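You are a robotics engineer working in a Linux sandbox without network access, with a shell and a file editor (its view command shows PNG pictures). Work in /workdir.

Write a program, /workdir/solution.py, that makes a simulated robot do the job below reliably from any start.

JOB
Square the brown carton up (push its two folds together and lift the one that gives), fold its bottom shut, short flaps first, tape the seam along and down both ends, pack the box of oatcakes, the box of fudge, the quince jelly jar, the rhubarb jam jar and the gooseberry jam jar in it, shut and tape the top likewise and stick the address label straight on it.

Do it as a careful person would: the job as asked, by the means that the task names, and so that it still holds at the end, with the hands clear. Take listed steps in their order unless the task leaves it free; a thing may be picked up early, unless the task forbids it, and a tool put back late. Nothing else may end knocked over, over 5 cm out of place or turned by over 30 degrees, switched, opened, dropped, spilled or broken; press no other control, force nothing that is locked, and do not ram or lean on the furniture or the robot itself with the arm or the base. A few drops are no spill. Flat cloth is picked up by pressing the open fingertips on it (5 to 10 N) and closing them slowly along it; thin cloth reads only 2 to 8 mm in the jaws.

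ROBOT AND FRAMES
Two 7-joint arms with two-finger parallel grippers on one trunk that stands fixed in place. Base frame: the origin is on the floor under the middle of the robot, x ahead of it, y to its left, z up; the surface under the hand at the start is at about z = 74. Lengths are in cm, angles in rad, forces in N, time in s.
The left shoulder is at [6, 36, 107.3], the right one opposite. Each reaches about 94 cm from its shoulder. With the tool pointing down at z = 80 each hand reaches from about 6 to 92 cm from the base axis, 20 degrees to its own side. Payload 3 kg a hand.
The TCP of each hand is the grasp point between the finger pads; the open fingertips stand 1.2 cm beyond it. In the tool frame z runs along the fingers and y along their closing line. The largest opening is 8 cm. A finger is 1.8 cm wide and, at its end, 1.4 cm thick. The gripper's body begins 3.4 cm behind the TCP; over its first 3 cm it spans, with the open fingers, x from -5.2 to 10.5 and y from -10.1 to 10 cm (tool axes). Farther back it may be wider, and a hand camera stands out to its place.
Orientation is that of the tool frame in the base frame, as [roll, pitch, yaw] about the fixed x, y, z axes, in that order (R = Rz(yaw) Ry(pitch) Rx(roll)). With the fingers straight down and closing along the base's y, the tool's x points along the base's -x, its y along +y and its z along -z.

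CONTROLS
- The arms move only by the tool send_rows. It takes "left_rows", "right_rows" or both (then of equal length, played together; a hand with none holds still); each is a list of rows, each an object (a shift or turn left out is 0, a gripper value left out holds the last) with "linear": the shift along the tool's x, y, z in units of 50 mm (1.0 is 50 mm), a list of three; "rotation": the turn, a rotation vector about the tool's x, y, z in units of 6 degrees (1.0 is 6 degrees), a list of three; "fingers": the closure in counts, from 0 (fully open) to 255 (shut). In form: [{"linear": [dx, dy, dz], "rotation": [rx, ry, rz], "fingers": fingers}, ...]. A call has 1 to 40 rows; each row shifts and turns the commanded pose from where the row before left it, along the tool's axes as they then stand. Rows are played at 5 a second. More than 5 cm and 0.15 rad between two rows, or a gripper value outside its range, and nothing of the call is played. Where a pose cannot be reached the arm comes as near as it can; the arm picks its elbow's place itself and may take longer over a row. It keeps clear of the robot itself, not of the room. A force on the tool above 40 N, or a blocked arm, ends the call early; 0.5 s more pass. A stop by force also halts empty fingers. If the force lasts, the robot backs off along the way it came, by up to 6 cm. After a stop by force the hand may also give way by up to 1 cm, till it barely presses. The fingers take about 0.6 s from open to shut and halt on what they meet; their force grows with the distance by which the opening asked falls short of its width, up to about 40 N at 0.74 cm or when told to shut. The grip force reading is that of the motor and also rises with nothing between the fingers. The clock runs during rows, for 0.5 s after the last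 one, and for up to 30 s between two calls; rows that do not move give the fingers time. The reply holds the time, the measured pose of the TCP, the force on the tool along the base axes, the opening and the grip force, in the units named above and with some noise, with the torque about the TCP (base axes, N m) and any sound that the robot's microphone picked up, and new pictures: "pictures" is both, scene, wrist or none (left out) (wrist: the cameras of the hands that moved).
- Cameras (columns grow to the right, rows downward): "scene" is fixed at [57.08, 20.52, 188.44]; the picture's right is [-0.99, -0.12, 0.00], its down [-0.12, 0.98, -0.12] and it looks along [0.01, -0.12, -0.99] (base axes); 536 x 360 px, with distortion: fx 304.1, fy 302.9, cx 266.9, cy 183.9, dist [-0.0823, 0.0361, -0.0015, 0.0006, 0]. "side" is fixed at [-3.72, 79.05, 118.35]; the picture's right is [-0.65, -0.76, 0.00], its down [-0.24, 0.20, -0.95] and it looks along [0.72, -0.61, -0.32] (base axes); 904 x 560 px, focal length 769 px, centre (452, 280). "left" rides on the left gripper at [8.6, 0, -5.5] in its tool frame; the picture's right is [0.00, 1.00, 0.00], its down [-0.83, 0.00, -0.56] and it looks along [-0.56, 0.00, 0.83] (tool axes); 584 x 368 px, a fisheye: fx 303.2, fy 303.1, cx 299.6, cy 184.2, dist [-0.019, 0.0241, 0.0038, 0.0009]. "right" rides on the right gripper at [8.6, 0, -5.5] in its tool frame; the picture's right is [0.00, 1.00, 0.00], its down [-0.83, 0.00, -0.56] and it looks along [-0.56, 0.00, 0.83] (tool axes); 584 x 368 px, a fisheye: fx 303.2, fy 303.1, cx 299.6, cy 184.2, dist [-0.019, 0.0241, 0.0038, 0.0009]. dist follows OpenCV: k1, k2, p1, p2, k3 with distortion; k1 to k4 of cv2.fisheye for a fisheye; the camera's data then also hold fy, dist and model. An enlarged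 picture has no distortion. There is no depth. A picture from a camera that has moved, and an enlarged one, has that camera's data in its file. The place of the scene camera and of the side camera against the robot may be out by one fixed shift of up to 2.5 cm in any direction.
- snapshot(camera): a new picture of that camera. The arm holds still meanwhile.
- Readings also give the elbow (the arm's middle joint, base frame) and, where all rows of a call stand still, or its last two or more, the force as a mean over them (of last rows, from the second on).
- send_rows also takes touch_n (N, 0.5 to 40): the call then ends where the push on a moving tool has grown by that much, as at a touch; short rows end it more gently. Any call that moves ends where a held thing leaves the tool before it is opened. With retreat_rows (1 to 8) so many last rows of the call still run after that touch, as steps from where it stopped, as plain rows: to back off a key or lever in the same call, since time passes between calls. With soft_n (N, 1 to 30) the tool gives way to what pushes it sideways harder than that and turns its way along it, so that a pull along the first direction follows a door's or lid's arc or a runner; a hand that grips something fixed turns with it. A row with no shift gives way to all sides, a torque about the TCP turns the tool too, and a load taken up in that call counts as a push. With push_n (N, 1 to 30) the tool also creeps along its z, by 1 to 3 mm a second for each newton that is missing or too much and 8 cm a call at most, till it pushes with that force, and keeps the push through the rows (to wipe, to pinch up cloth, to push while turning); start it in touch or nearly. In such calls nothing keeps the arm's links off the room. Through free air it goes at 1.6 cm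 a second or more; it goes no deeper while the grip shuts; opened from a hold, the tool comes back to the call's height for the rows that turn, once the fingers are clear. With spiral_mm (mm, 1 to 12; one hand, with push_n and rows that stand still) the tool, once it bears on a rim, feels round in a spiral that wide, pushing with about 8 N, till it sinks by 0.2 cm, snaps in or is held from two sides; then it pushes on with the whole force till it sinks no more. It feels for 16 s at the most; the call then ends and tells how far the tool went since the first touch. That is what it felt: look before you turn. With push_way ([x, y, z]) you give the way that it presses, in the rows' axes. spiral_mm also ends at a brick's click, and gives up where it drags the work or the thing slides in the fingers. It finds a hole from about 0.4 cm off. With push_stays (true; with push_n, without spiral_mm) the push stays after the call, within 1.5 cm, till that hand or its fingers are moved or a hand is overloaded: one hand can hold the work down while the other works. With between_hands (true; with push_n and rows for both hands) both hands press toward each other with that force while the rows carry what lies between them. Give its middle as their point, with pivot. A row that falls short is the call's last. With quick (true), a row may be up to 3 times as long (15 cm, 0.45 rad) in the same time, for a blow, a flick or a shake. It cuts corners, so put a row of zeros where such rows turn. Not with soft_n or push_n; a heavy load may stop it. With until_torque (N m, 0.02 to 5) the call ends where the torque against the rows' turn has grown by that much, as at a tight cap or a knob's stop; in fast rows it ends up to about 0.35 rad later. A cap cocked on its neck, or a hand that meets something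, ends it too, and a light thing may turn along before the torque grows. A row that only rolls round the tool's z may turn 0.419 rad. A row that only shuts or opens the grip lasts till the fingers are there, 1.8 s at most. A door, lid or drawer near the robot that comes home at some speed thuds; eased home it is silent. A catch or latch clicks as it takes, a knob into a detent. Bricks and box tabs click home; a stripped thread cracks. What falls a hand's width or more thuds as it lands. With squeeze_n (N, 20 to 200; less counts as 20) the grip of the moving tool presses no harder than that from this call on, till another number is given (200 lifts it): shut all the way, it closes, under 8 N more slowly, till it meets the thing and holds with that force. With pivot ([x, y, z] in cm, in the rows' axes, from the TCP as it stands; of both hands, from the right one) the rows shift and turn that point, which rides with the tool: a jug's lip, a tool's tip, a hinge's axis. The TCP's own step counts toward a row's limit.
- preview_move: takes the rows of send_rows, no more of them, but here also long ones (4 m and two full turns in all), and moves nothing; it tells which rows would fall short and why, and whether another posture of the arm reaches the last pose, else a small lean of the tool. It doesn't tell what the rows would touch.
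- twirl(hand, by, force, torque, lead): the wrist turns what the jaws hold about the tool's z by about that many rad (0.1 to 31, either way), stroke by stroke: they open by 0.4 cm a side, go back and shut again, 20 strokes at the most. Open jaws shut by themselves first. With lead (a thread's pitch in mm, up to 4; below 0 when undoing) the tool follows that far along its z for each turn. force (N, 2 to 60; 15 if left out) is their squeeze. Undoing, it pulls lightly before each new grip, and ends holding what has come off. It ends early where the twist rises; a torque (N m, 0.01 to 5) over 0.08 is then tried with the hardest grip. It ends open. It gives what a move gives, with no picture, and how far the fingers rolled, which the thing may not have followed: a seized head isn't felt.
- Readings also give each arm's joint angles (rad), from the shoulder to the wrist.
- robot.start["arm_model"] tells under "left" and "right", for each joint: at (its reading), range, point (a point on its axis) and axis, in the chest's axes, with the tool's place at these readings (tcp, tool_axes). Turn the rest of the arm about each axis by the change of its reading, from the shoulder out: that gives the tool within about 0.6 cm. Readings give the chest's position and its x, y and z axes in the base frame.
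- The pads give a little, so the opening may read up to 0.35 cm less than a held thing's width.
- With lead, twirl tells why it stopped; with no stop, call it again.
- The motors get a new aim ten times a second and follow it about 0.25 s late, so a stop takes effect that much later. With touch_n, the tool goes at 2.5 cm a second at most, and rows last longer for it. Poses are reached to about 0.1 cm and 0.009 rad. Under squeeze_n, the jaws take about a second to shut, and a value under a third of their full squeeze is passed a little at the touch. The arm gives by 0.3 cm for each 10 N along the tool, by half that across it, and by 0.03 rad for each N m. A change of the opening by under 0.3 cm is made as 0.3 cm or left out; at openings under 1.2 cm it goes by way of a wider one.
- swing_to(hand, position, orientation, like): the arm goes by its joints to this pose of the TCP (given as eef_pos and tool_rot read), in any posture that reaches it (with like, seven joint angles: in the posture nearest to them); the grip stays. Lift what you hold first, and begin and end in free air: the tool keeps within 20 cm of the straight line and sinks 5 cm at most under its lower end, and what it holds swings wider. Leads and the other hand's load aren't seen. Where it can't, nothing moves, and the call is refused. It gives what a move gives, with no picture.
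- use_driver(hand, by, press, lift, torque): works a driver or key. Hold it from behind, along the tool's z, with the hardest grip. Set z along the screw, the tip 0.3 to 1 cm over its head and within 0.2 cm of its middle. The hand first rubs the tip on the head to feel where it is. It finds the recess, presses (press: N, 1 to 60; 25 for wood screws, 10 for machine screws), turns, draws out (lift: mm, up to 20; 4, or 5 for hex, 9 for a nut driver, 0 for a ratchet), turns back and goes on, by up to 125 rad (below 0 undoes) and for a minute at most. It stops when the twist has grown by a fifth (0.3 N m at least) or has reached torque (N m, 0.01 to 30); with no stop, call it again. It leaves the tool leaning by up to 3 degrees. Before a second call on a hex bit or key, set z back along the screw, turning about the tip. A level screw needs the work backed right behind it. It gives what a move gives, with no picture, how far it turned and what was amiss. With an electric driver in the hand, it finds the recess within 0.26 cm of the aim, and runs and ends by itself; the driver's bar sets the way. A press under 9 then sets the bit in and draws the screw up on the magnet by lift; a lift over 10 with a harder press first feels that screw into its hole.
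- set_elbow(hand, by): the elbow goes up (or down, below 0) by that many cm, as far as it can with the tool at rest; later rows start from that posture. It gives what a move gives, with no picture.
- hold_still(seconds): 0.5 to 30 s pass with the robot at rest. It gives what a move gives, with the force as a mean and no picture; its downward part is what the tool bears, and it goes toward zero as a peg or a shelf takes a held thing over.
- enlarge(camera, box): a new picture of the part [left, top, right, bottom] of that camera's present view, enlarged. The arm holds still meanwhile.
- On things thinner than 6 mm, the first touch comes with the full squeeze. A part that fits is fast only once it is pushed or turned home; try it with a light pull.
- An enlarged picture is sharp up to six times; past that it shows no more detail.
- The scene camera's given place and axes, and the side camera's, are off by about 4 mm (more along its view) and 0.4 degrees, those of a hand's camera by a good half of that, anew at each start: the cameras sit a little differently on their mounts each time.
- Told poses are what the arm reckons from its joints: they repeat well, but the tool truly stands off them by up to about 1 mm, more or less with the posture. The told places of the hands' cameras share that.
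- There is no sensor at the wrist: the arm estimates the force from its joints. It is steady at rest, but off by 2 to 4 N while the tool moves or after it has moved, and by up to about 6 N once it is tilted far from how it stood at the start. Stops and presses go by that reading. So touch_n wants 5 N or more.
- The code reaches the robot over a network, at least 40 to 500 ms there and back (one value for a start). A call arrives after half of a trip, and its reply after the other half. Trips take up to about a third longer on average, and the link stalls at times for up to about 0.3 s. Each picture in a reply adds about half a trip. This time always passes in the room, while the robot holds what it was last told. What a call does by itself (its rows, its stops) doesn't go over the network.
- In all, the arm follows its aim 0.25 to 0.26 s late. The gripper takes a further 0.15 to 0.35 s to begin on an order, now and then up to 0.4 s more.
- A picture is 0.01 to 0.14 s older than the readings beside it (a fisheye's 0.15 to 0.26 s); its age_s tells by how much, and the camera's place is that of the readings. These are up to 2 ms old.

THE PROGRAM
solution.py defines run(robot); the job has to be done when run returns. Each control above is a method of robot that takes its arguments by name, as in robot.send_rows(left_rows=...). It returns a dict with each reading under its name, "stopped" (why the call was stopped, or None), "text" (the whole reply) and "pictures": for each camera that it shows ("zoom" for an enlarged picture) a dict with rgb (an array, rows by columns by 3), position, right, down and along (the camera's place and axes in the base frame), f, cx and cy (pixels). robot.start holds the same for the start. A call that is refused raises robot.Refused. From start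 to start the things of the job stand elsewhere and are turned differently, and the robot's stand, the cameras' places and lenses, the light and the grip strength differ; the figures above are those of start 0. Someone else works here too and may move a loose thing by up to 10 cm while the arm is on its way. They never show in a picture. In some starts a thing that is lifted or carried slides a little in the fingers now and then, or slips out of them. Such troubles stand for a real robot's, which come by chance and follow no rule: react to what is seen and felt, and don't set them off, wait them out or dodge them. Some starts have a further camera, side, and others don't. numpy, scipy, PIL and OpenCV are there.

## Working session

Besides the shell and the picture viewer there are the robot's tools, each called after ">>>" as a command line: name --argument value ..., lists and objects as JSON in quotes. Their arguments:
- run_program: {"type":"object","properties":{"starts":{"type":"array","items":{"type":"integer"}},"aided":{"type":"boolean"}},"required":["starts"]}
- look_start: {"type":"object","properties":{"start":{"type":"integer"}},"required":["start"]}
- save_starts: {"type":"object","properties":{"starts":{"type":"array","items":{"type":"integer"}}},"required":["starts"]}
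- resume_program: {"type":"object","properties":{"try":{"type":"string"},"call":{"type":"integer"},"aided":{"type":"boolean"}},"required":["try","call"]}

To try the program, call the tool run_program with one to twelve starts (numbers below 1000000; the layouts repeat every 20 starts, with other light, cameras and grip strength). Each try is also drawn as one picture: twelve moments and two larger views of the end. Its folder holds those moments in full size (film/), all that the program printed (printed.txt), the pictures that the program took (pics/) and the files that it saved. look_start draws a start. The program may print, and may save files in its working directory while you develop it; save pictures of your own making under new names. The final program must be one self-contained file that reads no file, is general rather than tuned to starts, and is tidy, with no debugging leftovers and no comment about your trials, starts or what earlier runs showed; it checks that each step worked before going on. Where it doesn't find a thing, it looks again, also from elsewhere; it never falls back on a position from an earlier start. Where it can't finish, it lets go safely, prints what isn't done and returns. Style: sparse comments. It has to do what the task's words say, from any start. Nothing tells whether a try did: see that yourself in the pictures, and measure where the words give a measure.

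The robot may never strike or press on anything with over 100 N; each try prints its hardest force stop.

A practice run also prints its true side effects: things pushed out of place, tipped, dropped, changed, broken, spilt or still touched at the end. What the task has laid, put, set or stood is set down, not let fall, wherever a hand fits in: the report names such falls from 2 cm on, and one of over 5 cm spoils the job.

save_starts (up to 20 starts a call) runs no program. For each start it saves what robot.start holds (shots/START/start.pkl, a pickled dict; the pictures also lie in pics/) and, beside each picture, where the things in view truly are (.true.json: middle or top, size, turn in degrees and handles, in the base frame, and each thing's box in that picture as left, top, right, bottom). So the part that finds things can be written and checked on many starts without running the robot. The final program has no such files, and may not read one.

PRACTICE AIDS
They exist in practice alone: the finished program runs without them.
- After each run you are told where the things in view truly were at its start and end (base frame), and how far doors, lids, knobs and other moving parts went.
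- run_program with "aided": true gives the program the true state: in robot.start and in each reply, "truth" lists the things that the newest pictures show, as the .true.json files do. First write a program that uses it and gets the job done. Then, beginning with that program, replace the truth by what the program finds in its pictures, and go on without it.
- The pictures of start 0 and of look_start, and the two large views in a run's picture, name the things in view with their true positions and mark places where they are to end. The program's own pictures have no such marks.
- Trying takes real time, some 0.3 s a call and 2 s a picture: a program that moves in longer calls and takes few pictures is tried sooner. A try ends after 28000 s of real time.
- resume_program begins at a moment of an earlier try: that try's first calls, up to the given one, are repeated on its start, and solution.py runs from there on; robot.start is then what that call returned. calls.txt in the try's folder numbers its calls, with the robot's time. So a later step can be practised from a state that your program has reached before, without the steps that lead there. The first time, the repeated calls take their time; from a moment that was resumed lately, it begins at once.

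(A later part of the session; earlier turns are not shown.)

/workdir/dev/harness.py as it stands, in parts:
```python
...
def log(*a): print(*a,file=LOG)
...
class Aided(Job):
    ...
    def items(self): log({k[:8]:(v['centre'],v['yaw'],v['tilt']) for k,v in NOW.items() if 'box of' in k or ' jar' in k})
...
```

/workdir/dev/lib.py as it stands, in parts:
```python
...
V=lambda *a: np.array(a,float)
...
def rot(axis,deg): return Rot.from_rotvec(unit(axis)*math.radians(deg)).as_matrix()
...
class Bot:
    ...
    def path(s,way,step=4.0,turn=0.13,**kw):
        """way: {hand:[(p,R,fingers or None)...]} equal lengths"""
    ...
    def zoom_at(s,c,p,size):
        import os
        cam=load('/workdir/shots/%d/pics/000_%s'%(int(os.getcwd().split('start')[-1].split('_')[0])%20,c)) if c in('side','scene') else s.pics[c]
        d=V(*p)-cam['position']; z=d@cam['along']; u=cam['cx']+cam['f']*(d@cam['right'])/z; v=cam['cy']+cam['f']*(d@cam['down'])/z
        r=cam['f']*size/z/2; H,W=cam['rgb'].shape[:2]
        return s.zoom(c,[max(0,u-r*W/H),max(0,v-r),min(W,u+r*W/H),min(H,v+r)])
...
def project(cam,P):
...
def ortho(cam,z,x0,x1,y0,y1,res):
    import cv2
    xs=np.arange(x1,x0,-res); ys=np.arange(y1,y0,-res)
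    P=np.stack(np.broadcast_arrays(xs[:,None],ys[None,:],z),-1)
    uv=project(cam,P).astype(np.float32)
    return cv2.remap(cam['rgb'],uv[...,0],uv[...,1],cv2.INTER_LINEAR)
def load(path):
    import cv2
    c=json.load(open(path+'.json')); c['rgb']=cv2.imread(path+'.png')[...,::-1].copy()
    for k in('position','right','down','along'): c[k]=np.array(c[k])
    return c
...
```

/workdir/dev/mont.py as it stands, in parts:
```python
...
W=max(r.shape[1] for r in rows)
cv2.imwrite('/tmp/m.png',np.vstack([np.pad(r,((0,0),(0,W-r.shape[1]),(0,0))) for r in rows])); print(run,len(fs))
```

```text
truly, at the start (base frame, cm): brown carton middle [52.3, 15.9, 74.2], turned -98.0 degrees; box of oatcakes middle [47.3, 53.1, 77.4], turned 13.0 degrees; brown carton inside top [48.2, 16.5, 81.3], turned -98.0 degrees; box of fudge middle [56.1, 46.1, 77.1], turned 13.0 degrees; quince jelly jar middle [49.4, 33.5, 77.5], turned 13.0 degrees; rhubarb jam jar middle [57.9, 36.6, 77.5], turned 13.0 degrees; gooseberry jam jar middle [47.3, 42.3, 77.5], turned 13.0 degrees; address label middle [53.1, -35.6, 81.5], turned -75.0 degrees; carton leaflet middle [78.1, 10.3, 87.3], turned -95.0 degrees; brown carton back top flap middle [58.6, 0.9, 75.1], turned to 0.0 degrees (shut 90.0, open 0.0); brown carton back wall middle [50.3, 2.1, 75.1], turned to 178.0 degrees (shut 90.0, open 0.0); preserves tray middle [51.5, 43.8, 74.5], turned 13.0 degrees; red tape gun middle [53.2, -19.6, 76.9], turned 0.0 degrees; brown carton front top flap middle [60.6, 14.7, 74.2], turned to 0.0 degrees (shut 90.0, open 0.0); brown carton left top flap middle [60.7, 17.8, 74.8], turned to 0.0 degrees (shut 90.0, open 0.0); brown carton back bottom flap middle [42.0, 3.3, 75.1], turned to 0.0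 degrees (shut 90.0, open 0.0)
truly, at the end (base frame, cm): brown carton middle [52.3, 15.9, 74.2], turned -98.0 degrees; box of oatcakes middle [47.3, 53.1, 77.4], turned 13.0 degrees; brown carton inside top [48.2, 16.5, 81.3], turned -98.0 degrees; box of fudge middle [56.1, 46.1, 77.1], turned 13.0 degrees; quince jelly jar middle [49.4, 33.5, 77.5], turned 13.0 degrees; rhubarb jam jar middle [57.9, 36.6, 77.5], turned 13.0 degrees; gooseberry jam jar middle [47.3, 42.3, 77.5], turned 13.0 degrees; address label middle [53.1, -35.6, 81.5], turned -75.0 degrees; preserves tray middle [51.5, 43.8, 74.5], turned 13.0 degrees; label feeder middle [55.6, -34.9, 77.7], turned -75.0 degrees; red tape gun middle [53.2, -19.6, 76.9], turned 0.0 degrees; brown carton left wall middle [52.8, 18.9, 74.8], turned to 2.0 degrees (shut 90.0, open 0.0); brown carton left bottom flap middle [44.9, 20.0, 74.8], turned to 0.0 degrees (shut 90.0, open 0.0); brown carton left top flap middle [60.7, 17.8, 74.8], turned to 0.0 degrees (shut 90.0, open 0.0); brown carton front bottom flap middle [44.0, 17.1, 74.2], turned to 0.0 degrees (shut 90.0, open 0.0); brown carton front top flap middle [60.6, 14.7, 74.2], turned to 0.0 degrees (shut 90.0, open 0.0)
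truly, parts that move: brown carton back top flap turns from 90 (shut) to 0 (open) degrees: 0 at the start, 0 to 0 on the way, 0 at the end; brown carton back wall turns from 90 (shut) to 0 (open) degrees: 178 at the start, 178 to 178 on the way, 178 at the end; brown carton front top flap turns from 90 (shut) to 0 (open) degrees: 0 at the start, 0 to 0 on the way, 0 at the end; brown carton left top flap turns from 90 (shut) to 0 (open) degrees: 0 at the start, 0 to 0 on the way, 0 at the end; brown carton back bottom flap turns from 90 (shut) to 0 (open) degrees: 0 at the start, 0 to 0 on the way, 0 at the end; brown carton left bottom flap turns from 90 (shut) to 0 (open) degrees: 0 at the start, 0 to 0 on the way, 0 at the end; brown carton front bottom flap turns from 90 (shut) to 0 (open) degrees: 0 at the start, 0 to 0 on the way, 0 at the end; brown carton left wall turns from 90 (shut) to 0 (open) degrees: 2 at the start, 2 to 2 on the way, 2 at the end

start 33: the program ran to its end; ended at 26 s after 16 calls; force stops 0; side effects: none; picture: runs/054_start33/film.png
truly, at the start (base frame, cm): brown carton middle [56.1, 9.7, 74.2], turned -65.0 degrees; box of oatcakes middle [64.7, 34.8, 77.4], turned 93.0 degrees; brown carton inside top [52.3, 7.9, 81.3], turned -65.0 degrees; box of fudge middle [73.1, 42.3, 77.1], turned 93.0 degrees; quince jelly jar middle [84.3, 33.5, 77.5], turned 93.0 degrees; rhubarb jam jar middle [82.8, 42.4, 77.5], turned 93.0 degrees; gooseberry jam jar middle [75.3, 33.0, 77.5], turned 93.0 degrees; address label middle [58.2, -44.8, 81.5], turned -106.0 degrees; brown carton back bottom flap middle [54.5, -6.5, 75.1], turned to 0.0 degrees (shut 90.0, open 0.0); brown carton back wall middle [62.1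, -2.9, 75.1], turned to 178.0 degrees (shut 90.0, open 0.0); brown carton front bottom flap middle [48.5, 6.1, 74.2], turned to 0.0 degrees (shut 90.0, open 0.0); brown carton left bottom flap middle [47.6, 9.0, 74.8], turned to 0.0 degrees (shut 90.0, open 0.0); brown carton back top flap middle [69.7, 0.6, 75.1], turned to 0.0 degrees (shut 90.0, open 0.0); brown carton left wall middle [54.8, 12.4, 74.8], turned to 2.0 degrees (shut 90.0, open 0.0); red tape gun middle [62.5, -29.3, 76.9], turned 0.0 degrees; brown carton front top flap middle [63.7, 13.3, 74.2], turned to 0.0 degrees (shut 90.0, open 0.0)
truly, at the end (base frame, cm): brown carton middle [56.1, 9.7, 74.2], turned -65.0 degrees; box of oatcakes middle [64.7, 34.8, 77.4], turned 93.0 degrees; brown carton inside top [52.3, 7.9, 81.3], turned -65.0 degrees; box of fudge middle [73.1, 42.3, 77.1], turned 93.0 degrees; quince jelly jar middle [84.3, 33.5, 77.5], turned 93.0 degrees; rhubarb jam jar middle [82.8, 42.4, 77.5], turned 93.0 degrees; gooseberry jam jar middle [75.3, 33.0, 77.5], turned 93.0 degrees; address label middle [58.2, -44.8, 81.5], turned -106.0 degrees; preserves tray middle [74.6, 37.4, 74.5], turned 93.0 degrees; label feeder middle [60.7, -45.5, 77.7], turned -106.0 degrees; red tape gun middle [62.5, -29.3, 76.9], turned 0.0 degrees; brown carton left top flap middle [62.1, 15.9, 74.8], turned to 0.0 degrees (shut 90.0, open 0.0); brown carton front top flap middle [63.7, 13.3, 74.2], turned to 0.0 degrees (shut 90.0, open 0.0); carton leaflet middle [89.2, 3.1, 87.3], turned -101.0 degrees; rain washer middle [85.3, 46.5, 52.7], turned -90.0 degrees; top frame middle [75.0, 44.2, 53.5], turned -90.0 degrees
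truly, parts that move: brown carton back bottom flap turns from 90 (shut) to 0 (open) degrees: 0 at the start, 0 to 0 on the way, 0 at the end; brown carton back wall turns from 90 (shut) to 0 (open) degrees: 178 at the start, 178 to 178 on the way, 178 at the end; brown carton front bottom flap turns from 90 (shut) to 0 (open) degrees: 0 at the start, 0 to 0 on the way, 0 at the end; brown carton left bottom flap turns from 90 (shut) to 0 (open) degrees: 0 at the start, 0 to 0 on the way, 0 at the end; brown carton back top flap turns from 90 (shut) to 0 (open) degrees: 0 at the start, 0 to 0 on the way, 0 at the end; brown carton left wall turns from 90 (shut) to 0 (open) degrees: 2 at the start, 2 to 2 on the way, 2 at the end; brown carton front top flap turns from 90 (shut) to 0 (open) degrees: 0 at the start, 0 to 0 on the way, 0 at the end; brown carton left top flap turns from 90 (shut) to 0 (open) degrees: 0 at the start, 0 to 0 on the way, 0 at the end

start 34: the program ran to its end; ended at 18 s after 16 calls; force stops 0; side effects: none; picture: runs/054_start34/film.png
truly, at the start (base frame, cm): brown carton middle [45.4, 5.7, 74.2], turned -90.0 degrees; box of oatcakes middle [45.3, 44.0, 77.4], turned -11.0 degrees; brown carton inside top [41.2, 5.7, 81.3], turned -90.0 degrees; box of fudge middle [50.5, 34.0, 77.1], turned -11.0 degrees; quince jelly jar middle [39.2, 25.3, 77.5], turned -11.0 degrees; rhubarb jam jar middle [48.2, 24.6, 77.5], turned -11.0 degrees; gooseberry jam jar middle [40.9, 34.2, 77.5], turned -11.0 degrees; address label middle [48.9, -44.3, 81.5], turned -90.0 degrees; preserves tray middle [45.4, 33.8, 74.5], turned -11.0 degrees; brown carton back wall middle [45.5, -8.3, 75.1], turned to 178.0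 degrees (shut 90.0, open 0.0); brown carton back top flap middle [53.8, -8.3, 75.1], turned to 0.0 degrees (shut 90.0, open 0.0); brown carton back bottom flap middle [37.1, -8.3, 75.1], turned to 0.0 degrees (shut 90.0, open 0.0); brown carton right bottom flap middle [37.5, -11.3, 74.4], turned to -0.0 degrees (shut 90.0, open 0.0); brown carton front top flap middle [53.8, 5.7, 74.2], turned to 0.0 degrees (shut 90.0, open 0.0); brown carton left wall middle [45.5, 8.7, 74.8], turned to 2.0 degrees (shut 90.0, open 0.0); brown carton left top flap middle [53.4, 8.7, 74.8], turned to 0.0 degrees (shut 90.0, open 0.0)
truly, at the end (base frame, cm): brown carton middle [45.4, 5.7, 74.2], turned -90.0 degrees; box of oatcakes middle [45.3, 44.0, 77.4], turned -11.0 degrees; brown carton inside top [41.2, 5.7, 81.3], turned -90.0 degrees; box of fudge middle [50.5, 34.0, 77.1], turned -11.0 degrees; quince jelly jar middle [39.2, 25.3, 77.5], turned -11.0 degrees; rhubarb jam jar middle [48.2, 24.6, 77.5], turned -11.0 degrees; gooseberry jam jar middle [40.9, 34.2, 77.5], turned -11.0 degrees; address label middle [48.9, -44.3, 81.5], turned -90.0 degrees; preserves tray middle [45.4, 33.8, 74.5], turned -11.0 degrees; label feeder middle [51.5, -44.3, 77.7], turned -90.0 degrees; red tape gun middle [47.5, -29.3, 76.9], turned 0.0 degrees; brown carton left bottom flap middle [37.5, 8.7, 74.8], turned to 0.0 degrees (shut 90.0, open 0.0); brown carton left wall middle [45.5, 8.7, 74.8], turned to 2.0 degrees (shut 90.0, open 0.0); brown carton left top flap middle [53.4, 8.7, 74.8], turned to 0.0 degrees (shut 90.0, open 0.0); brown carton front bottom flap middle [37.1, 5.7, 74.2], turned to 0.0 degrees (shut 90.0, open 0.0); brown carton front top flap middle [53.8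, 5.7, 74.2], turned to 0.0 degrees (shut 90.0, open 0.0)
truly, parts that move: brown carton back wall turns from 90 (shut) to 0 (open) degrees: 178 at the start, 178 to 178 on the way, 178 at the end; brown carton back top flap turns from 90 (shut) to 0 (open) degrees: 0 at the start, 0 to 0 on the way, 0 at the end; brown carton back bottom flap turns from 90 (shut) to 0 (open) degrees: 0 at the start, 0 to 0 on the way, 0 at the end; brown carton right bottom flap turns from 90 (shut) to 0 (open) degrees: -0 at the start, -0 to -0 on the way, -0 at the end; brown carton front top flap turns from 90 (shut) to 0 (open) degrees: 0 at the start, 0 to 0 on the way, 0 at the end; brown carton left wall turns from 90 (shut) to 0 (open) degrees: 2 at the start, 2 to 2 on the way, 2 at the end; brown carton left top flap turns from 90 (shut) to 0 (open) degrees: 0 at the start, 0 to 0 on the way, 0 at the end; brown carton front bottom flap turns from 90 (shut) to 0 (open) degrees: 0 at the start, 0 to 0 on the way, 0 at the end

start 35: the program ran to its end; ended at 16 s after 16 calls; force stops 0; side effects: none; picture: runs/054_start35/film.png
truly, at the start (base frame, cm): brown carton middle [47.3, 6.9, 74.2], turned -103.0 degrees; box of oatcakes middle [63.6, 35.4, 77.4], turned -122.0 degrees; brown carton inside top [43.2, 7.8, 81.3], turned -103.0 degrees; box of fudge middle [52.5, 34.1, 77.1], turned -122.0 degrees; quince jelly jar middle [48.4, 47.8, 77.5], turned -122.0 degrees; rhubarb jam jar middle [44.5, 39.6, 77.5], turned -122.0 degrees; gooseberry jam jar middle [56.0, 43.0, 77.5], turned -122.0 degrees; address label middle [53.6, -46.0, 81.5], turned -87.0 degrees; brown carton back wall middle [44.1, -6.7, 75.1], turned to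 178.0 degrees (shut 90.0, open 0.0); brown carton back top flap middle [52.2, -8.7, 75.1], turned to 0.0 degrees (shut 90.0, open 0.0); brown carton back bottom flap middle [35.9, -4.8, 75.1], turned to 0.0 degrees (shut 90.0, open 0.0); brown carton front top flap middle [55.5, 4.9, 74.2], turned to 0.0 degrees (shut 90.0, open 0.0); brown carton right bottom flap middle [35.6, -7.8, 74.4], turned to -0.0 degrees (shut 90.0, open 0.0); brown carton left wall middle [48.0, 9.8, 74.8], turned to 2.0 degrees (shut 90.0, open 0.0); brown carton left top flap middle [55.8, 8.0, 74.8], turned to 0.0 degrees (shut 90.0, open 0.0); brown carton front bottom flap middle [39.1, 8.8, 74.2], turned to 0.0 degrees (shut 90.0, open 0.0)
truly, at the end (base frame, cm): brown carton middle [47.3, 6.9, 74.2], turned -103.0 degrees; box of oatcakes middle [63.6, 35.4, 77.4], turned -122.0 degrees; brown carton inside top [43.2, 7.8, 81.3], turned -103.0 degrees; box of fudge middle [52.5, 34.1, 77.1], turned -122.0 degrees; quince jelly jar middle [48.4, 47.8, 77.5], turned -122.0 degrees; rhubarb jam jar middle [44.5, 39.6, 77.5], turned -122.0 degrees; gooseberry jam jar middle [56.0, 43.0, 77.5], turned -122.0 degrees; address label middle [53.6, -46.0, 81.5], turned -87.0 degrees; preserves tray middle [54.1, 38.9, 74.5], turned -122.0 degrees; label feeder middle [56.2, -45.9, 77.7], turned -87.0 degrees; red tape gun middle [53.0, -30.9, 76.9], turned -3.0 degrees; brown carton left top flap middle [55.8, 8.0, 74.8], turned to 0.0 degrees (shut 90.0, open 0.0); brown carton left wall middle [48.0, 9.8, 74.8], turned to 2.0 degrees (shut 90.0, open 0.0); brown carton front top flap middle [55.5, 4.9, 74.2], turned to 0.0 degrees (shut 90.0, open 0.0); brown carton left bottom flap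 middle [40.2, 11.6, 74.8], turned to 0.0 degrees (shut 90.0, open 0.0); brown carton front bottom flap middle [39.1, 8.8, 74.2], turned to 0.0 degrees (shut 90.0, open 0.0)
truly, parts that move: brown carton back wall turns from 90 (shut) to 0 (open) degrees: 178 at the start, 178 to 178 on the way, 178 at the end; brown carton back top flap turns from 90 (shut) to 0 (open) degrees: 0 at the start, 0 to 0 on the way, 0 at the end; brown carton back bottom flap turns from 90 (shut) to 0 (open) degrees: 0 at the start, 0 to 0 on the way, 0 at the end; brown carton front top flap turns from 90 (shut) to 0 (open) degrees: 0 at the start, 0 to 0 on the way, 0 at the end; brown carton right bottom flap turns from 90 (shut) to 0 (open) degrees: -0 at the start, -0 to -0 on the way, -0 at the end; brown carton left wall turns from 90 (shut) to 0 (open) degrees: 2 at the start, 2 to 2 on the way, 2 at the end; brown carton left top flap turns from 90 (shut) to 0 (open) degrees: 0 at the start, 0 to 0 on the way, 0 at the end; brown carton front bottom flap turns from 90 (shut) to 0 (open) degrees: 0 at the start, 0 to 0 on the way, 0 at the end

start 38: the program ran to its end; ended at 20 s after 16 calls; force stops 0; side effects: none; picture: runs/054_start38/film.png
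truly, at the start (base frame, cm): brown carton middle [64.6, -1.6, 74.2], turned -81.0 degrees; box of oatcakes middle [70.1, 37.8, 77.4], turned -35.0 degrees; brown carton inside top [60.4, -2.3, 81.3], turned -81.0 degrees; box of fudge middle [70.9, 26.6, 77.1], turned -35.0 degrees; quince jelly jar middle [57.0, 23.2, 77.5], turned -35.0 degrees; rhubarb jam jar middle [64.9, 18.9, 77.5], turned -35.0 degrees; gooseberry jam jar middle [62.1, 30.6, 77.5], turned -35.0 degrees; address label middle [63.0, -56.2, 81.5], turned -74.0 degrees; brown carton back bottom flap middle [58.6, -16.8, 75.1], turned to 0.0 degrees (shut 90.0, open 0.0); brown carton back wall middle [66.9, -15.4, 75.1], turned to 178.0 degrees (shut 90.0, open 0.0); red tape gun middle [67.5, -39.3, 76.9], turned 0.0 degrees; brown carton back top flap middle [75.1, -14.1, 75.1], turned to 0.0 degrees (shut 90.0, open 0.0); brown carton front bottom flap middle [56.3, -3.0, 74.2], turned to 0.0 degrees (shut 90.0, open 0.0); preserves tray middle [66.1, 28.5, 74.5], turned -35.0 degrees; brown carton left bottom flap middle [56.2, 0.0, 74.8], turned to 0.0 degrees (shut 90.0, open 0.0); brown carton left wall middle [64.1, 1.3, 74.8], turned to 2.0 degrees (shut 90.0, open 0.0)
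truly, at the end (base frame, cm): brown carton middle [64.6, -1.6, 74.2], turned -81.0 degrees; box of oatcakes middle [70.1, 37.8, 77.4], turned -35.0 degrees; brown carton inside top [60.4, -2.3, 81.3], turned -81.0 degrees; box of fudge middle [70.9, 26.6, 77.1], turned -35.0 degrees; quince jelly jar middle [57.0, 23.2, 77.5], turned -35.0 degrees; rhubarb jam jar middle [64.9, 18.9, 77.5], turned -35.0 degrees; gooseberry jam jar middle [62.1, 30.6, 77.5], turned -35.0 degrees; address label middle [63.0, -56.2, 81.5], turned -74.0 degrees; preserves tray middle [66.1, 28.5, 74.5], turned -35.0 degrees; label feeder middle [65.5, -55.5, 77.7], turned -74.0 degrees; brown carton left wall middle [64.1, 1.3, 74.8], turned to 2.0 degrees (shut 90.0, open 0.0); brown carton left top flap middle [72.0, 2.6, 74.8], turned to 0.0 degrees (shut 90.0, open 0.0); brown carton left bottom flap middle [56.2, 0.0, 74.8], turned to 0.0 degrees (shut 90.0, open 0.0); brown carton front top flap middle [72.8, -0.3, 74.2], turned to 0.0 degrees (shut 90.0, open 0.0); brown carton front bottom flap middle [56.3, -3.0, 74.2], turned to 0.0 degrees (shut 90.0, open 0.0); red tape gun middle [67.5, -39.3, 76.9], turned 0.0 degrees
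truly, parts that move: brown carton back bottom flap turns from 90 (shut) to 0 (open) degrees: 0 at the start, 0 to 0 on the way, 0 at the end; brown carton back wall turns from 90 (shut) to 0 (open) degrees: 178 at the start, 178 to 178 on the way, 178 at the end; brown carton back top flap turns from 90 (shut) to 0 (open) degrees: 0 at the start, 0 to 0 on the way, 0 at the end; brown carton front bottom flap turns from 90 (shut) to 0 (open) degrees: 0 at the start, 0 to 0 on the way, 0 at the end; brown carton left bottom flap turns from 90 (shut) to 0 (open) degrees: 0 at the start, 0 to 0 on the way, 0 at the end; brown carton left wall turns from 90 (shut) to 0 (open) degrees: 2 at the start, 2 to 2 on the way, 2 at the end; brown carton left top flap turns from 90 (shut) to 0 (open) degrees: 0 at the start, 0 to 0 on the way, 0 at the end; brown carton front top flap turns from 90 (shut) to 0 (open) degrees: 0 at the start, 0 to 0 on the way, 0 at the end

start 39: the program ran to its end; ended at 19 s after 16 calls; force stops 0; side effects: none; picture: runs/054_start39/film.png
truly, at the start (base frame, cm): brown carton middle [40.1, 10.4, 74.2], turned -70.0 degrees; box of oatcakes middle [43.0, 42.9, 77.4], turned 62.0 degrees; brown carton inside top [36.2, 8.9, 81.3], turned -70.0 degrees; box of fudge middle [54.1, 45.0, 77.1], turned 62.0 degrees; quince jelly jar middle [59.1, 31.6, 77.5], turned 62.0 degrees; rhubarb jam jar middle [62.4, 40.0, 77.5], turned 62.0 degrees; gooseberry jam jar middle [51.2, 35.8, 77.5], turned 62.0 degrees; address label middle [46.2, -43.5, 81.5], turned -97.0 degrees; preserves tray middle [52.8, 40.0, 74.5], turned 62.0 degrees; brown carton back wall middle [44.9, -2.7, 75.1], turned to 178.0 degrees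 (shut 90.0, open 0.0); brown carton back bottom flap middle [37.1, -5.6, 75.1], turned to 0.0 degrees (shut 90.0, open 0.0); brown carton right bottom flap middle [38.5, -8.3, 74.4], turned to -0.0 degrees (shut 90.0, open 0.0); brown carton right wall middle [46.0, -5.6, 74.4], turned to 2.0 degrees (shut 90.0, open 0.0); brown carton back top flap middle [52.8, 0.1, 75.1], turned to 0.0 degrees (shut 90.0, open 0.0); brown carton right top flap middle [53.5, -2.8, 74.4], turned to -0.0 degrees (shut 90.0, open 0.0); brown carton front bottom flap middle [32.2, 7.5, 74.2], turned to 0.0 degrees (shut 90.0, open 0.0)
truly, at the end (base frame, cm): brown carton middle [40.1, 10.4, 74.2], turned -70.0 degrees; box of oatcakes middle [43.0, 42.9, 77.4], turned 62.0 degrees; brown carton inside top [36.2, 8.9, 81.3], turned -70.0 degrees; box of fudge middle [54.1, 45.0, 77.1], turned 62.0 degrees; quince jelly jar middle [59.1, 31.6, 77.5], turned 62.0 degrees; rhubarb jam jar middle [62.4, 40.0, 77.5], turned 62.0 degrees; gooseberry jam jar middle [51.2, 35.8, 77.5], turned 62.0 degrees; address label middle [46.2, -43.5, 81.5], turned -97.0 degrees; preserves tray middle [52.8, 40.0, 74.5], turned 62.0 degrees; label feeder middle [48.7, -43.8, 77.7], turned -97.0 degrees; brown carton left top flap middle [46.6, 16.0, 74.8], turned to 0.0 degrees (shut 90.0, open 0.0); red tape gun middle [47.5, -29.3, 76.9], turned 0.0 degrees; brown carton front top flap middle [48.0, 13.3, 74.2], turned to 0.0 degrees (shut 90.0, open 0.0); brown carton left wall middle [39.1, 13.2, 74.8], turned to 2.0 degrees (shut 90.0, open 0.0); brown carton left bottom flap middle [31.6, 10.5, 74.8], turned to 0.0 degrees (shut 90.0, open 0.0); brown carton front bottom flap middle [32.2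, 7.5, 74.2], turned to 0.0 degrees (shut 90.0, open 0.0)
truly, parts that move: brown carton back wall turns from 90 (shut) to 0 (open) degrees: 178 at the start, 178 to 178 on the way, 178 at the end; brown carton back bottom flap turns from 90 (shut) to 0 (open) degrees: 0 at the start, 0 to 0 on the way, 0 at the end; brown carton right bottom flap turns from 90 (shut) to 0 (open) degrees: -0 at the start, -0 to -0 on the way, -0 at the end; brown carton right wall turns from 90 (shut) to 0 (open) degrees: 2 at the start, 2 to 2 on the way, 2 at the end; brown carton back top flap turns from 90 (shut) to 0 (open) degrees: 0 at the start, 0 to 0 on the way, 0 at the end; brown carton right top flap turns from 90 (shut) to 0 (open) degrees: -0 at the start, -0 to -0 on the way, -0 at the end; brown carton front bottom flap turns from 90 (shut) to 0 (open) degrees: 0 at the start, 0 to 0 on the way, 0 at the end; brown carton left top flap turns from 90 (shut) to 0 (open) degrees: 0 at the start, 0 to 0 on the way, 0 at the end
```

```bash
cd /workdir
cat > dev/shots.py <<'E'
import pickle,glob,cv2,numpy as np,os
def shot(f):
    d=pickle.load(open(f,'rb')); d['pic']['rgb']=cv2.imdecode(d['pic']['rgb'],1); d['file']=f; return d
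def shots(run,pat): return [shot(f) for f in sorted(glob.glob('/workdir/runs/%s*/shot_*%s*.pkl'%(run,pat)))]
def sheet(ims,cols,H=None,names=None):
    if os.path.exists('/tmp/m.png'): os.remove('/tmp/m.png')
    out=[]
    for k,i in enumerate(ims):
        if i.ndim==2: i=cv2.cvtColor(np.clip(i,0,255).astype(np.uint8),cv2.COLOR_GRAY2RGB)
        i=cv2.cvtColor(np.ascontiguousarray(i),cv2.COLOR_RGB2BGR)
        if H: i=cv2.resize(i,(int(i.shape[1]*H/i.shape[0]),H),interpolation=cv2.INTER_AREA)
        if names: cv2.putText(i,str(names[k]),(4,14),0,0.5,(0,255,255),1)
        out.append(i)
    rows=[np.hstack(out[k:k+cols]) for k in range(0,len(out),cols)]; W=max(r.shape[1] for r in rows)
    cv2.imwrite('/tmp/m.png',np.vstack([np.pad(r,((0,0),(0,W-r.shape[1]),(0,0))) for r in rows]))
def name(d): return d['file'].split('/')[-2][4:].replace('start','')+' '+d['tag']
E
python3 - <<'E'
import sys; sys.path.insert(0,'dev')
from shots import *
S=shots('054_start34','')+shots('054_start21','')
sheet([s['pic']['rgb'] for s in S],4,300,[name(s) for s in S])
E
```

```text
(no output)
```

View /tmp/m.png

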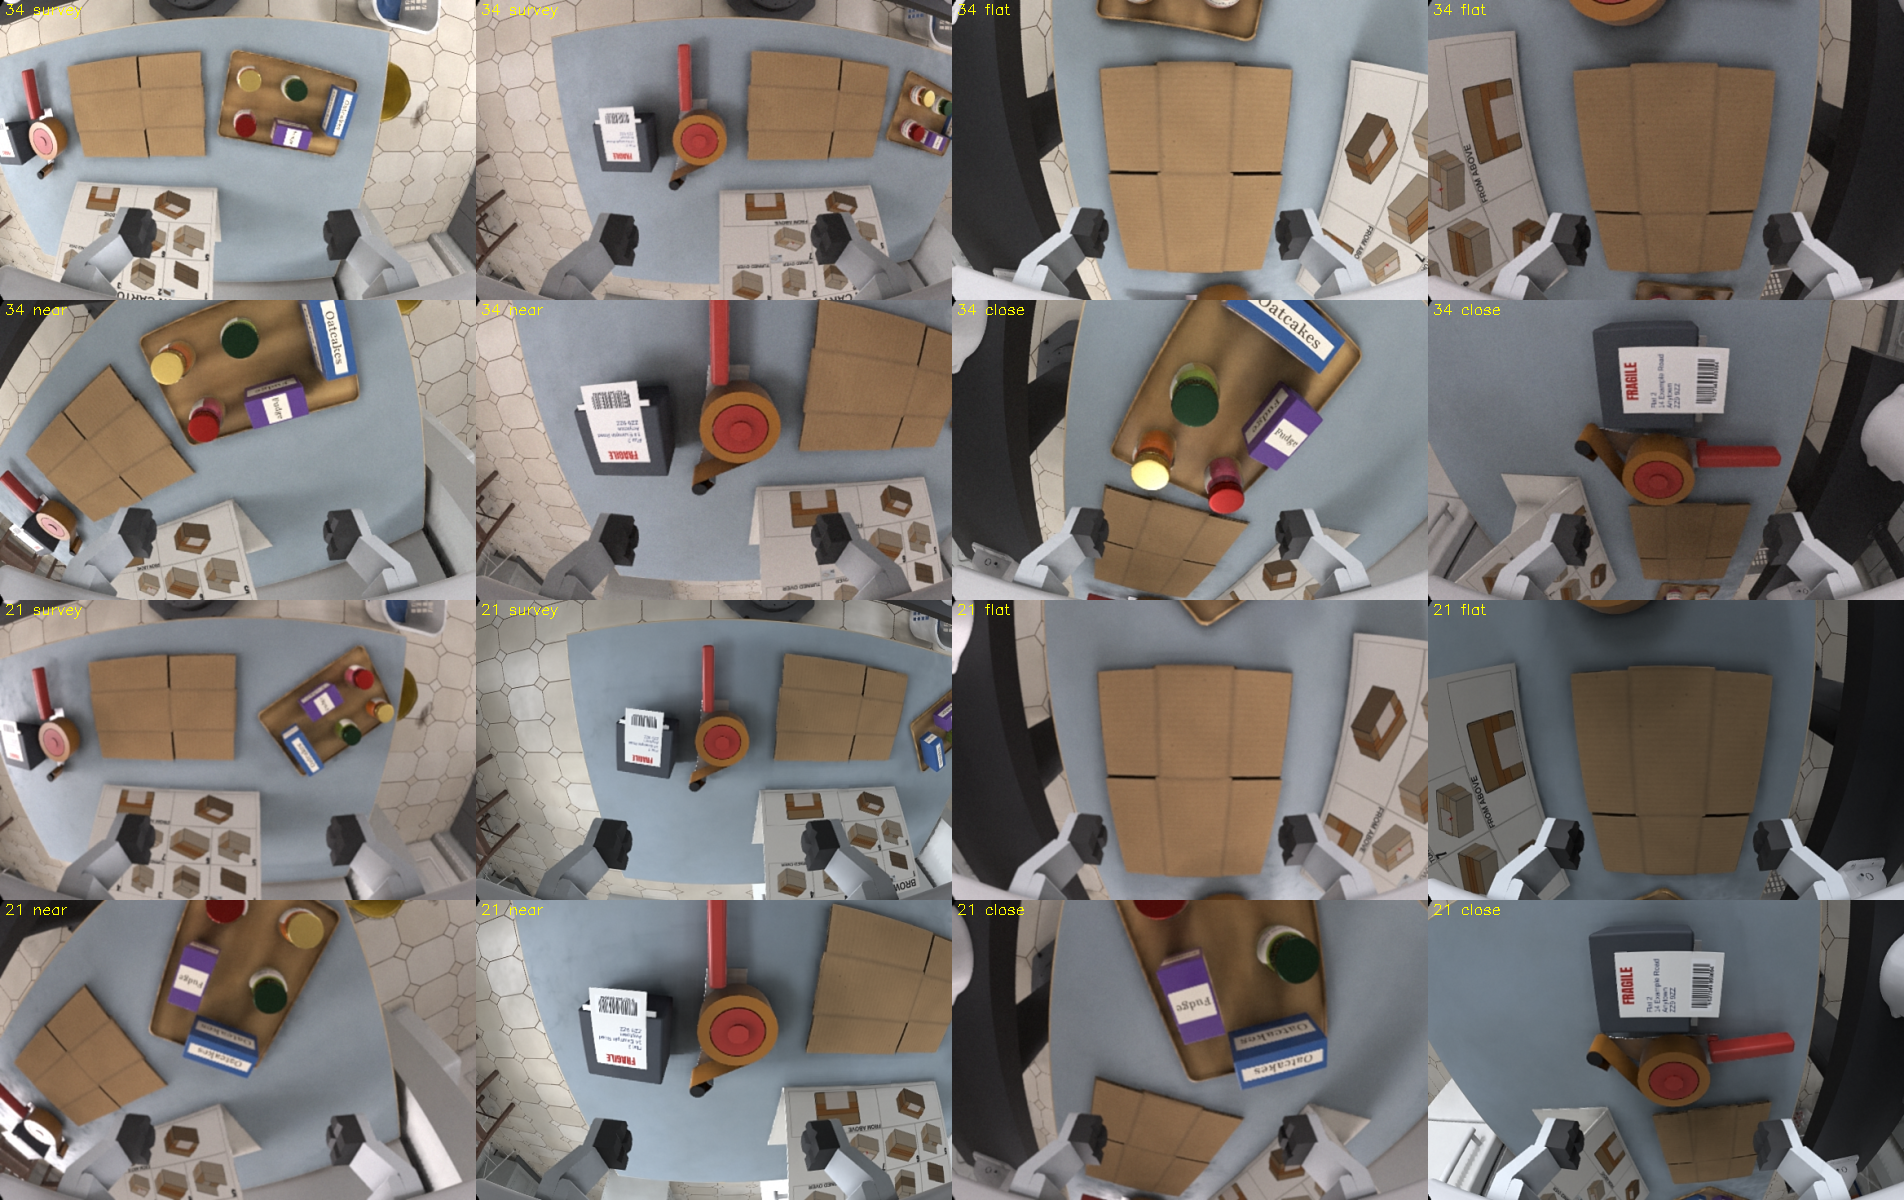

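```bash
cd /workdir; python3 - <<'E'
import sys; sys.path.insert(0,'dev')
from shots import *
S=[s for s in shots('054','survey') if name(s)[:2] not in('21','34')]
sheet([s['pic']['rgb'] for s in S],4,280,[name(s) for s in S])
E
```

```text
(no output)
```

View /tmp/m.png

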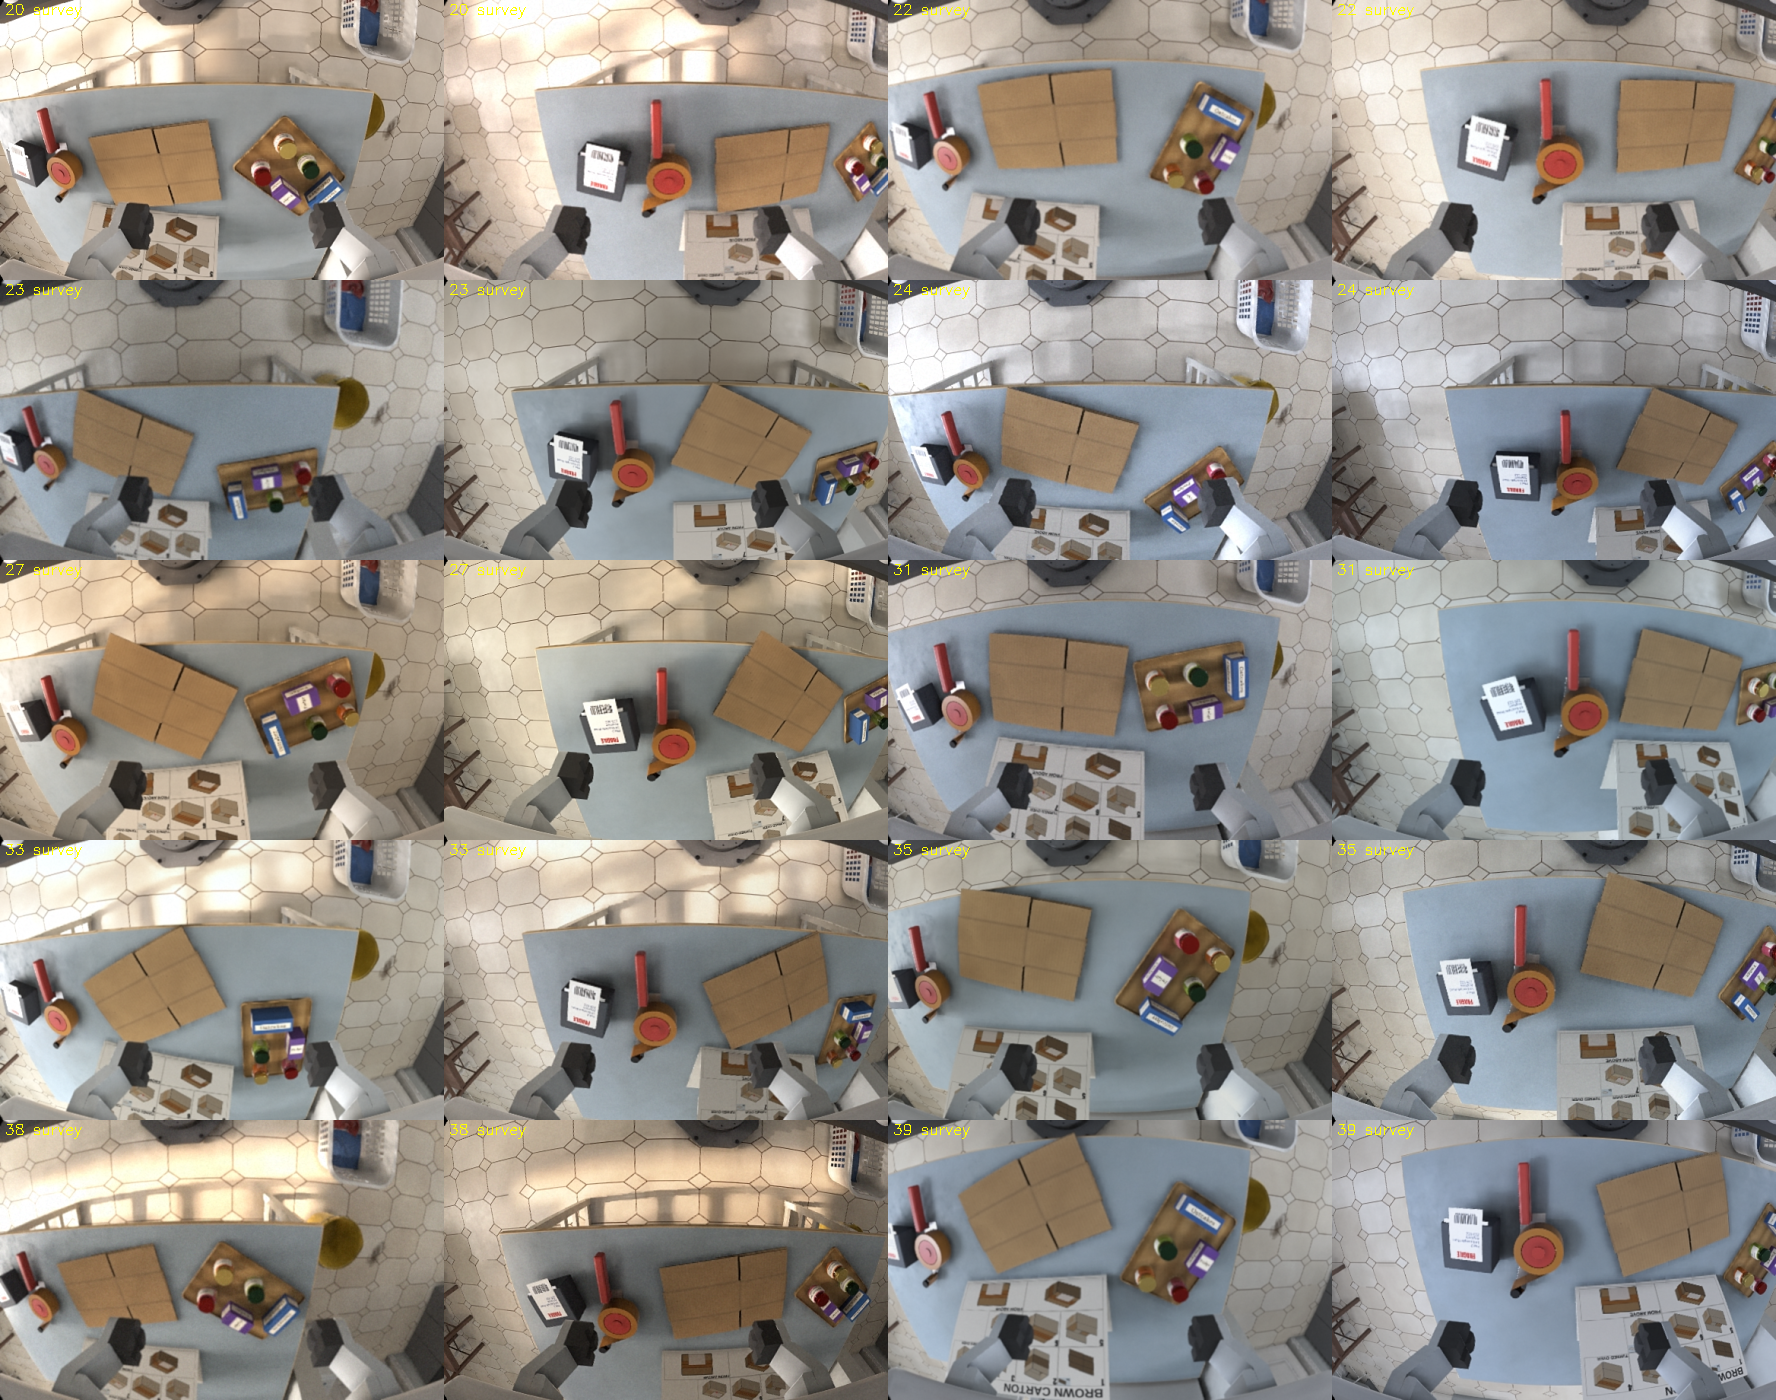

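```bash
cd /workdir; cat > /tmp/c.py <<'E'
import sys; sys.path.insert(0,'dev')
from shots import *
from lib import project,ortho,rot,V,Z
np.set_printoptions(precision=2,suppress=True,linewidth=170)
def feat(rgb):
    l=np.log(cv2.GaussianBlur(rgb,(0,0),0.7).astype(np.float32)+6); return np.dstack([l[...,0]-l[...,2],l[...,1]-(l[...,0]+l[...,2])/2,l.mean(2)])
S=shots('054',''); cast={}
for s in S:
    if s['tag']=='survey':
        o=feat(ortho(s['pic'],74,48,72,-50,55,0.5)).reshape(-1,3); lo,hi=np.percentile(o[:,0],[8,30]); cast[name(s)[:2],s['cam']]=np.median(o[(o[:,0]>lo)&(o[:,0]<hi)],0)
print(np.array(list(cast.values())).T)
pts={}
fin={name(s)[:2]:s['all'] for s in S}
for s in S:
    T=fin[name(s)[:2]]; f=feat(s['pic']['rgb'])-cast[name(s)[:2],s['cam']]*[1,1,0]
    def add(k,n,offs):
        if n not in T: return
        t=T[n]; P=V(*t['centre'])+np.array(offs)@rot(Z,t['yaw']).T; uv=project(s['pic'],P).round().astype(int)
        d=P-s['pic']['position']; ok=(uv[:,0]>5)&(uv[:,0]<578)&(uv[:,1]>5)&(uv[:,1]<245)&(np.hypot(d[:,0],d[:,1])<-d[:,2]*1.1)
        pts.setdefault(k,[]).extend(f[uv[ok,1],uv[ok,0]])
    add('carton','brown carton',[(x,y,.7) for x in (-8,0,10,20) for y in (-9,0,9)])
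    add('table','red tape gun',[(x,y,-2.9) for x,y in ((-17,-8),(-17,4),(-12,-7),(-18,-20),(19,-12))])
    add('table','brown carton',[(x,y,-.2) for x,y in ((-8,-13),(0,-13))])
    add('tray','preserves tray',[(x,y,0) for x,y in ((0,0),(-8,0),(8,12),(-8,-12),(-8,12),(8,-12))])
    for k in ('quince jelly jar','rhubarb jam jar','gooseberry jam jar'): add(k[:6],k,[(0,0,3.1),(1,0,3.1),(0,1,3.1)])
    add('fudge','box of fudge',[(0,3,2.75),(0,-3,2.75)]); add('oat','box of oatcakes',[(4.6,0,3),(-4.6,0,3)])
    add('handle','red tape gun',[(-12,-1.6,1.75),(-6,-1.6,1.75)]); add('hub','red tape gun',[(3.7,3.5,2.6),(6,1,2.6)]); add('roll','red tape gun',[(3.7,5.7,2.4),(8.4,1,2.4)])
    add('label','address label',[(3,2.8,0),(3.3,-5.3,0),(-3.4,0,0)]); add('feeder','label feeder',[(5,0,3.75),(-5,0,3.75),(0,4.8,3.75)])
    add('leaflet','carton leaflet',[(x,-6,-11) for x in (-12,-1,1)])
for k,v in pts.items():
    v=np.array(v); print('%8s %4d'%(k,len(v)),*[np.percentile(v[:,i],[2,15,50,85,98]) for i in range(3)])
import cv2
im=np.full((700,1100,3),255,np.uint8); cols=dict(carton=(160,110,50),table=(90,150,200),tray=(90,60,10),quince=(240,200,0),rhubar=(200,0,60),gooseb=(0,150,0),fudge=(140,0,200),oat=(0,0,255),handle=(255,0,0),hub=(255,120,120),roll=(255,130,0),label=(180,180,180),feeder=(0,0,0),leaflet=(0,220,220))
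for k,v in pts.items():
    for a,b,_ in v: cv2.circle(im,(int(400+a*280),int(330-b*280)),2,cols[k],-1)
for g in np.arange(-1,2.6,.5): cv2.putText(im,'%.1f'%g,(int(390+g*280),690),0,.5,(0,0,0)); cv2.putText(im,'%.1f'%g,(2,int(335-g*280)),0,.5,(0,0,0))
sheet([im],1)
E
python3 /tmp/c.py
```

```text
[[ 0.   -0.02 -0.08 -0.17 -0.09 -0.08 -0.14 -0.11 -0.19 -0.23  0.05 -0.02 -0.16 -0.25 -0.09 -0.08 -0.1  -0.08 -0.13 -0.2  -0.02 -0.01 -0.18 -0.22]
 [ 0.01 -0.   -0.01  0.01  0.    0.    0.01  0.01 -0.   -0.    0.02  0.03 -0.    0.02  0.02  0.02  0.01 -0.01  0.02  0.01  0.01  0.01  0.01 -0.  ]
 [ 4.99  4.97  4.98  4.89  5.14  5.07  4.96  4.98  5.13  4.93  4.96  4.84  4.92  4.97  5.06  4.78  5.19  4.98  4.95  4.94  4.91  4.61  4.96  4.98]]
  carton  509 [0.6  0.61 0.63 0.64 0.66] [0.02 0.03 0.04 0.04 0.05] [4.3  4.55 4.74 4.86 4.97]
   table  246 [-0.03 -0.01  0.    0.02  0.24] [-0.02 -0.01 -0.    0.01  0.01] [4.52 4.68 4.86 5.09 5.23]
    tray  181 [-0.65  0.61  0.73  0.79  1.47] [-0.57  0.02  0.06  0.09  0.41] [3.55 4.28 4.5  4.72 5.13]
  quince   90 [0.38 0.82 0.84 0.87 0.89] [0.12 0.19 0.2  0.21 0.22] [4.57 4.62 4.75 5.08 5.47]
  rhubar   79 [1.24 1.54 1.6  1.66 1.75] [-0.69 -0.66 -0.62 -0.59 -0.53] [3.39 3.55 3.75 4.02 4.72]
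  gooseb   93 [-0.    0.03  0.06  0.09  0.18] [0.26 0.35 0.39 0.42 0.44] [3.34 3.5  3.62 3.9  4.36]
   fudge   56 [-0.23 -0.22 -0.2  -0.17 -0.08] [-0.54 -0.52 -0.49 -0.43 -0.3 ] [4.44 4.55 4.64 4.76 4.88]
     oat   41 [-0.69 -0.5  -0.18  0.12  0.3 ] [-0.09 -0.06 -0.03 -0.01  0.02] [4.47 4.61 4.84 5.32 5.41]
  handle   76 [0.63 0.99 1.1  1.16 1.24] [-0.49 -0.46 -0.43 -0.4  -0.28] [3.87 4.12 4.39 4.58 4.85]
     hub   67 [0.71 1.07 1.13 1.21 1.27] [-0.48 -0.47 -0.44 -0.41 -0.29] [3.89 4.03 4.31 4.51 4.77]
    roll   62 [0.73 1.04 1.15 1.22 1.27] [0.02 0.08 0.11 0.14 0.15] [4.15 4.27 4.54 4.66 4.87]
   label  105 [0.02 0.08 0.12 0.15 0.22] [-0.02 -0.02 -0.01 -0.    0.01] [4.97 5.19 5.4  5.54 5.56]
  feeder   98 [-0.05 -0.03 -0.01  0.01  0.02] [-0.05 -0.04 -0.03 -0.02 -0.01] [3.98 4.05 4.47 4.61 4.72]
 leaflet   11 [0.17 0.17 0.19 0.55 0.56] [-0.01 -0.01 -0.01  0.02  0.03] [4.13 4.17 4.87 5.16 5.19]
```

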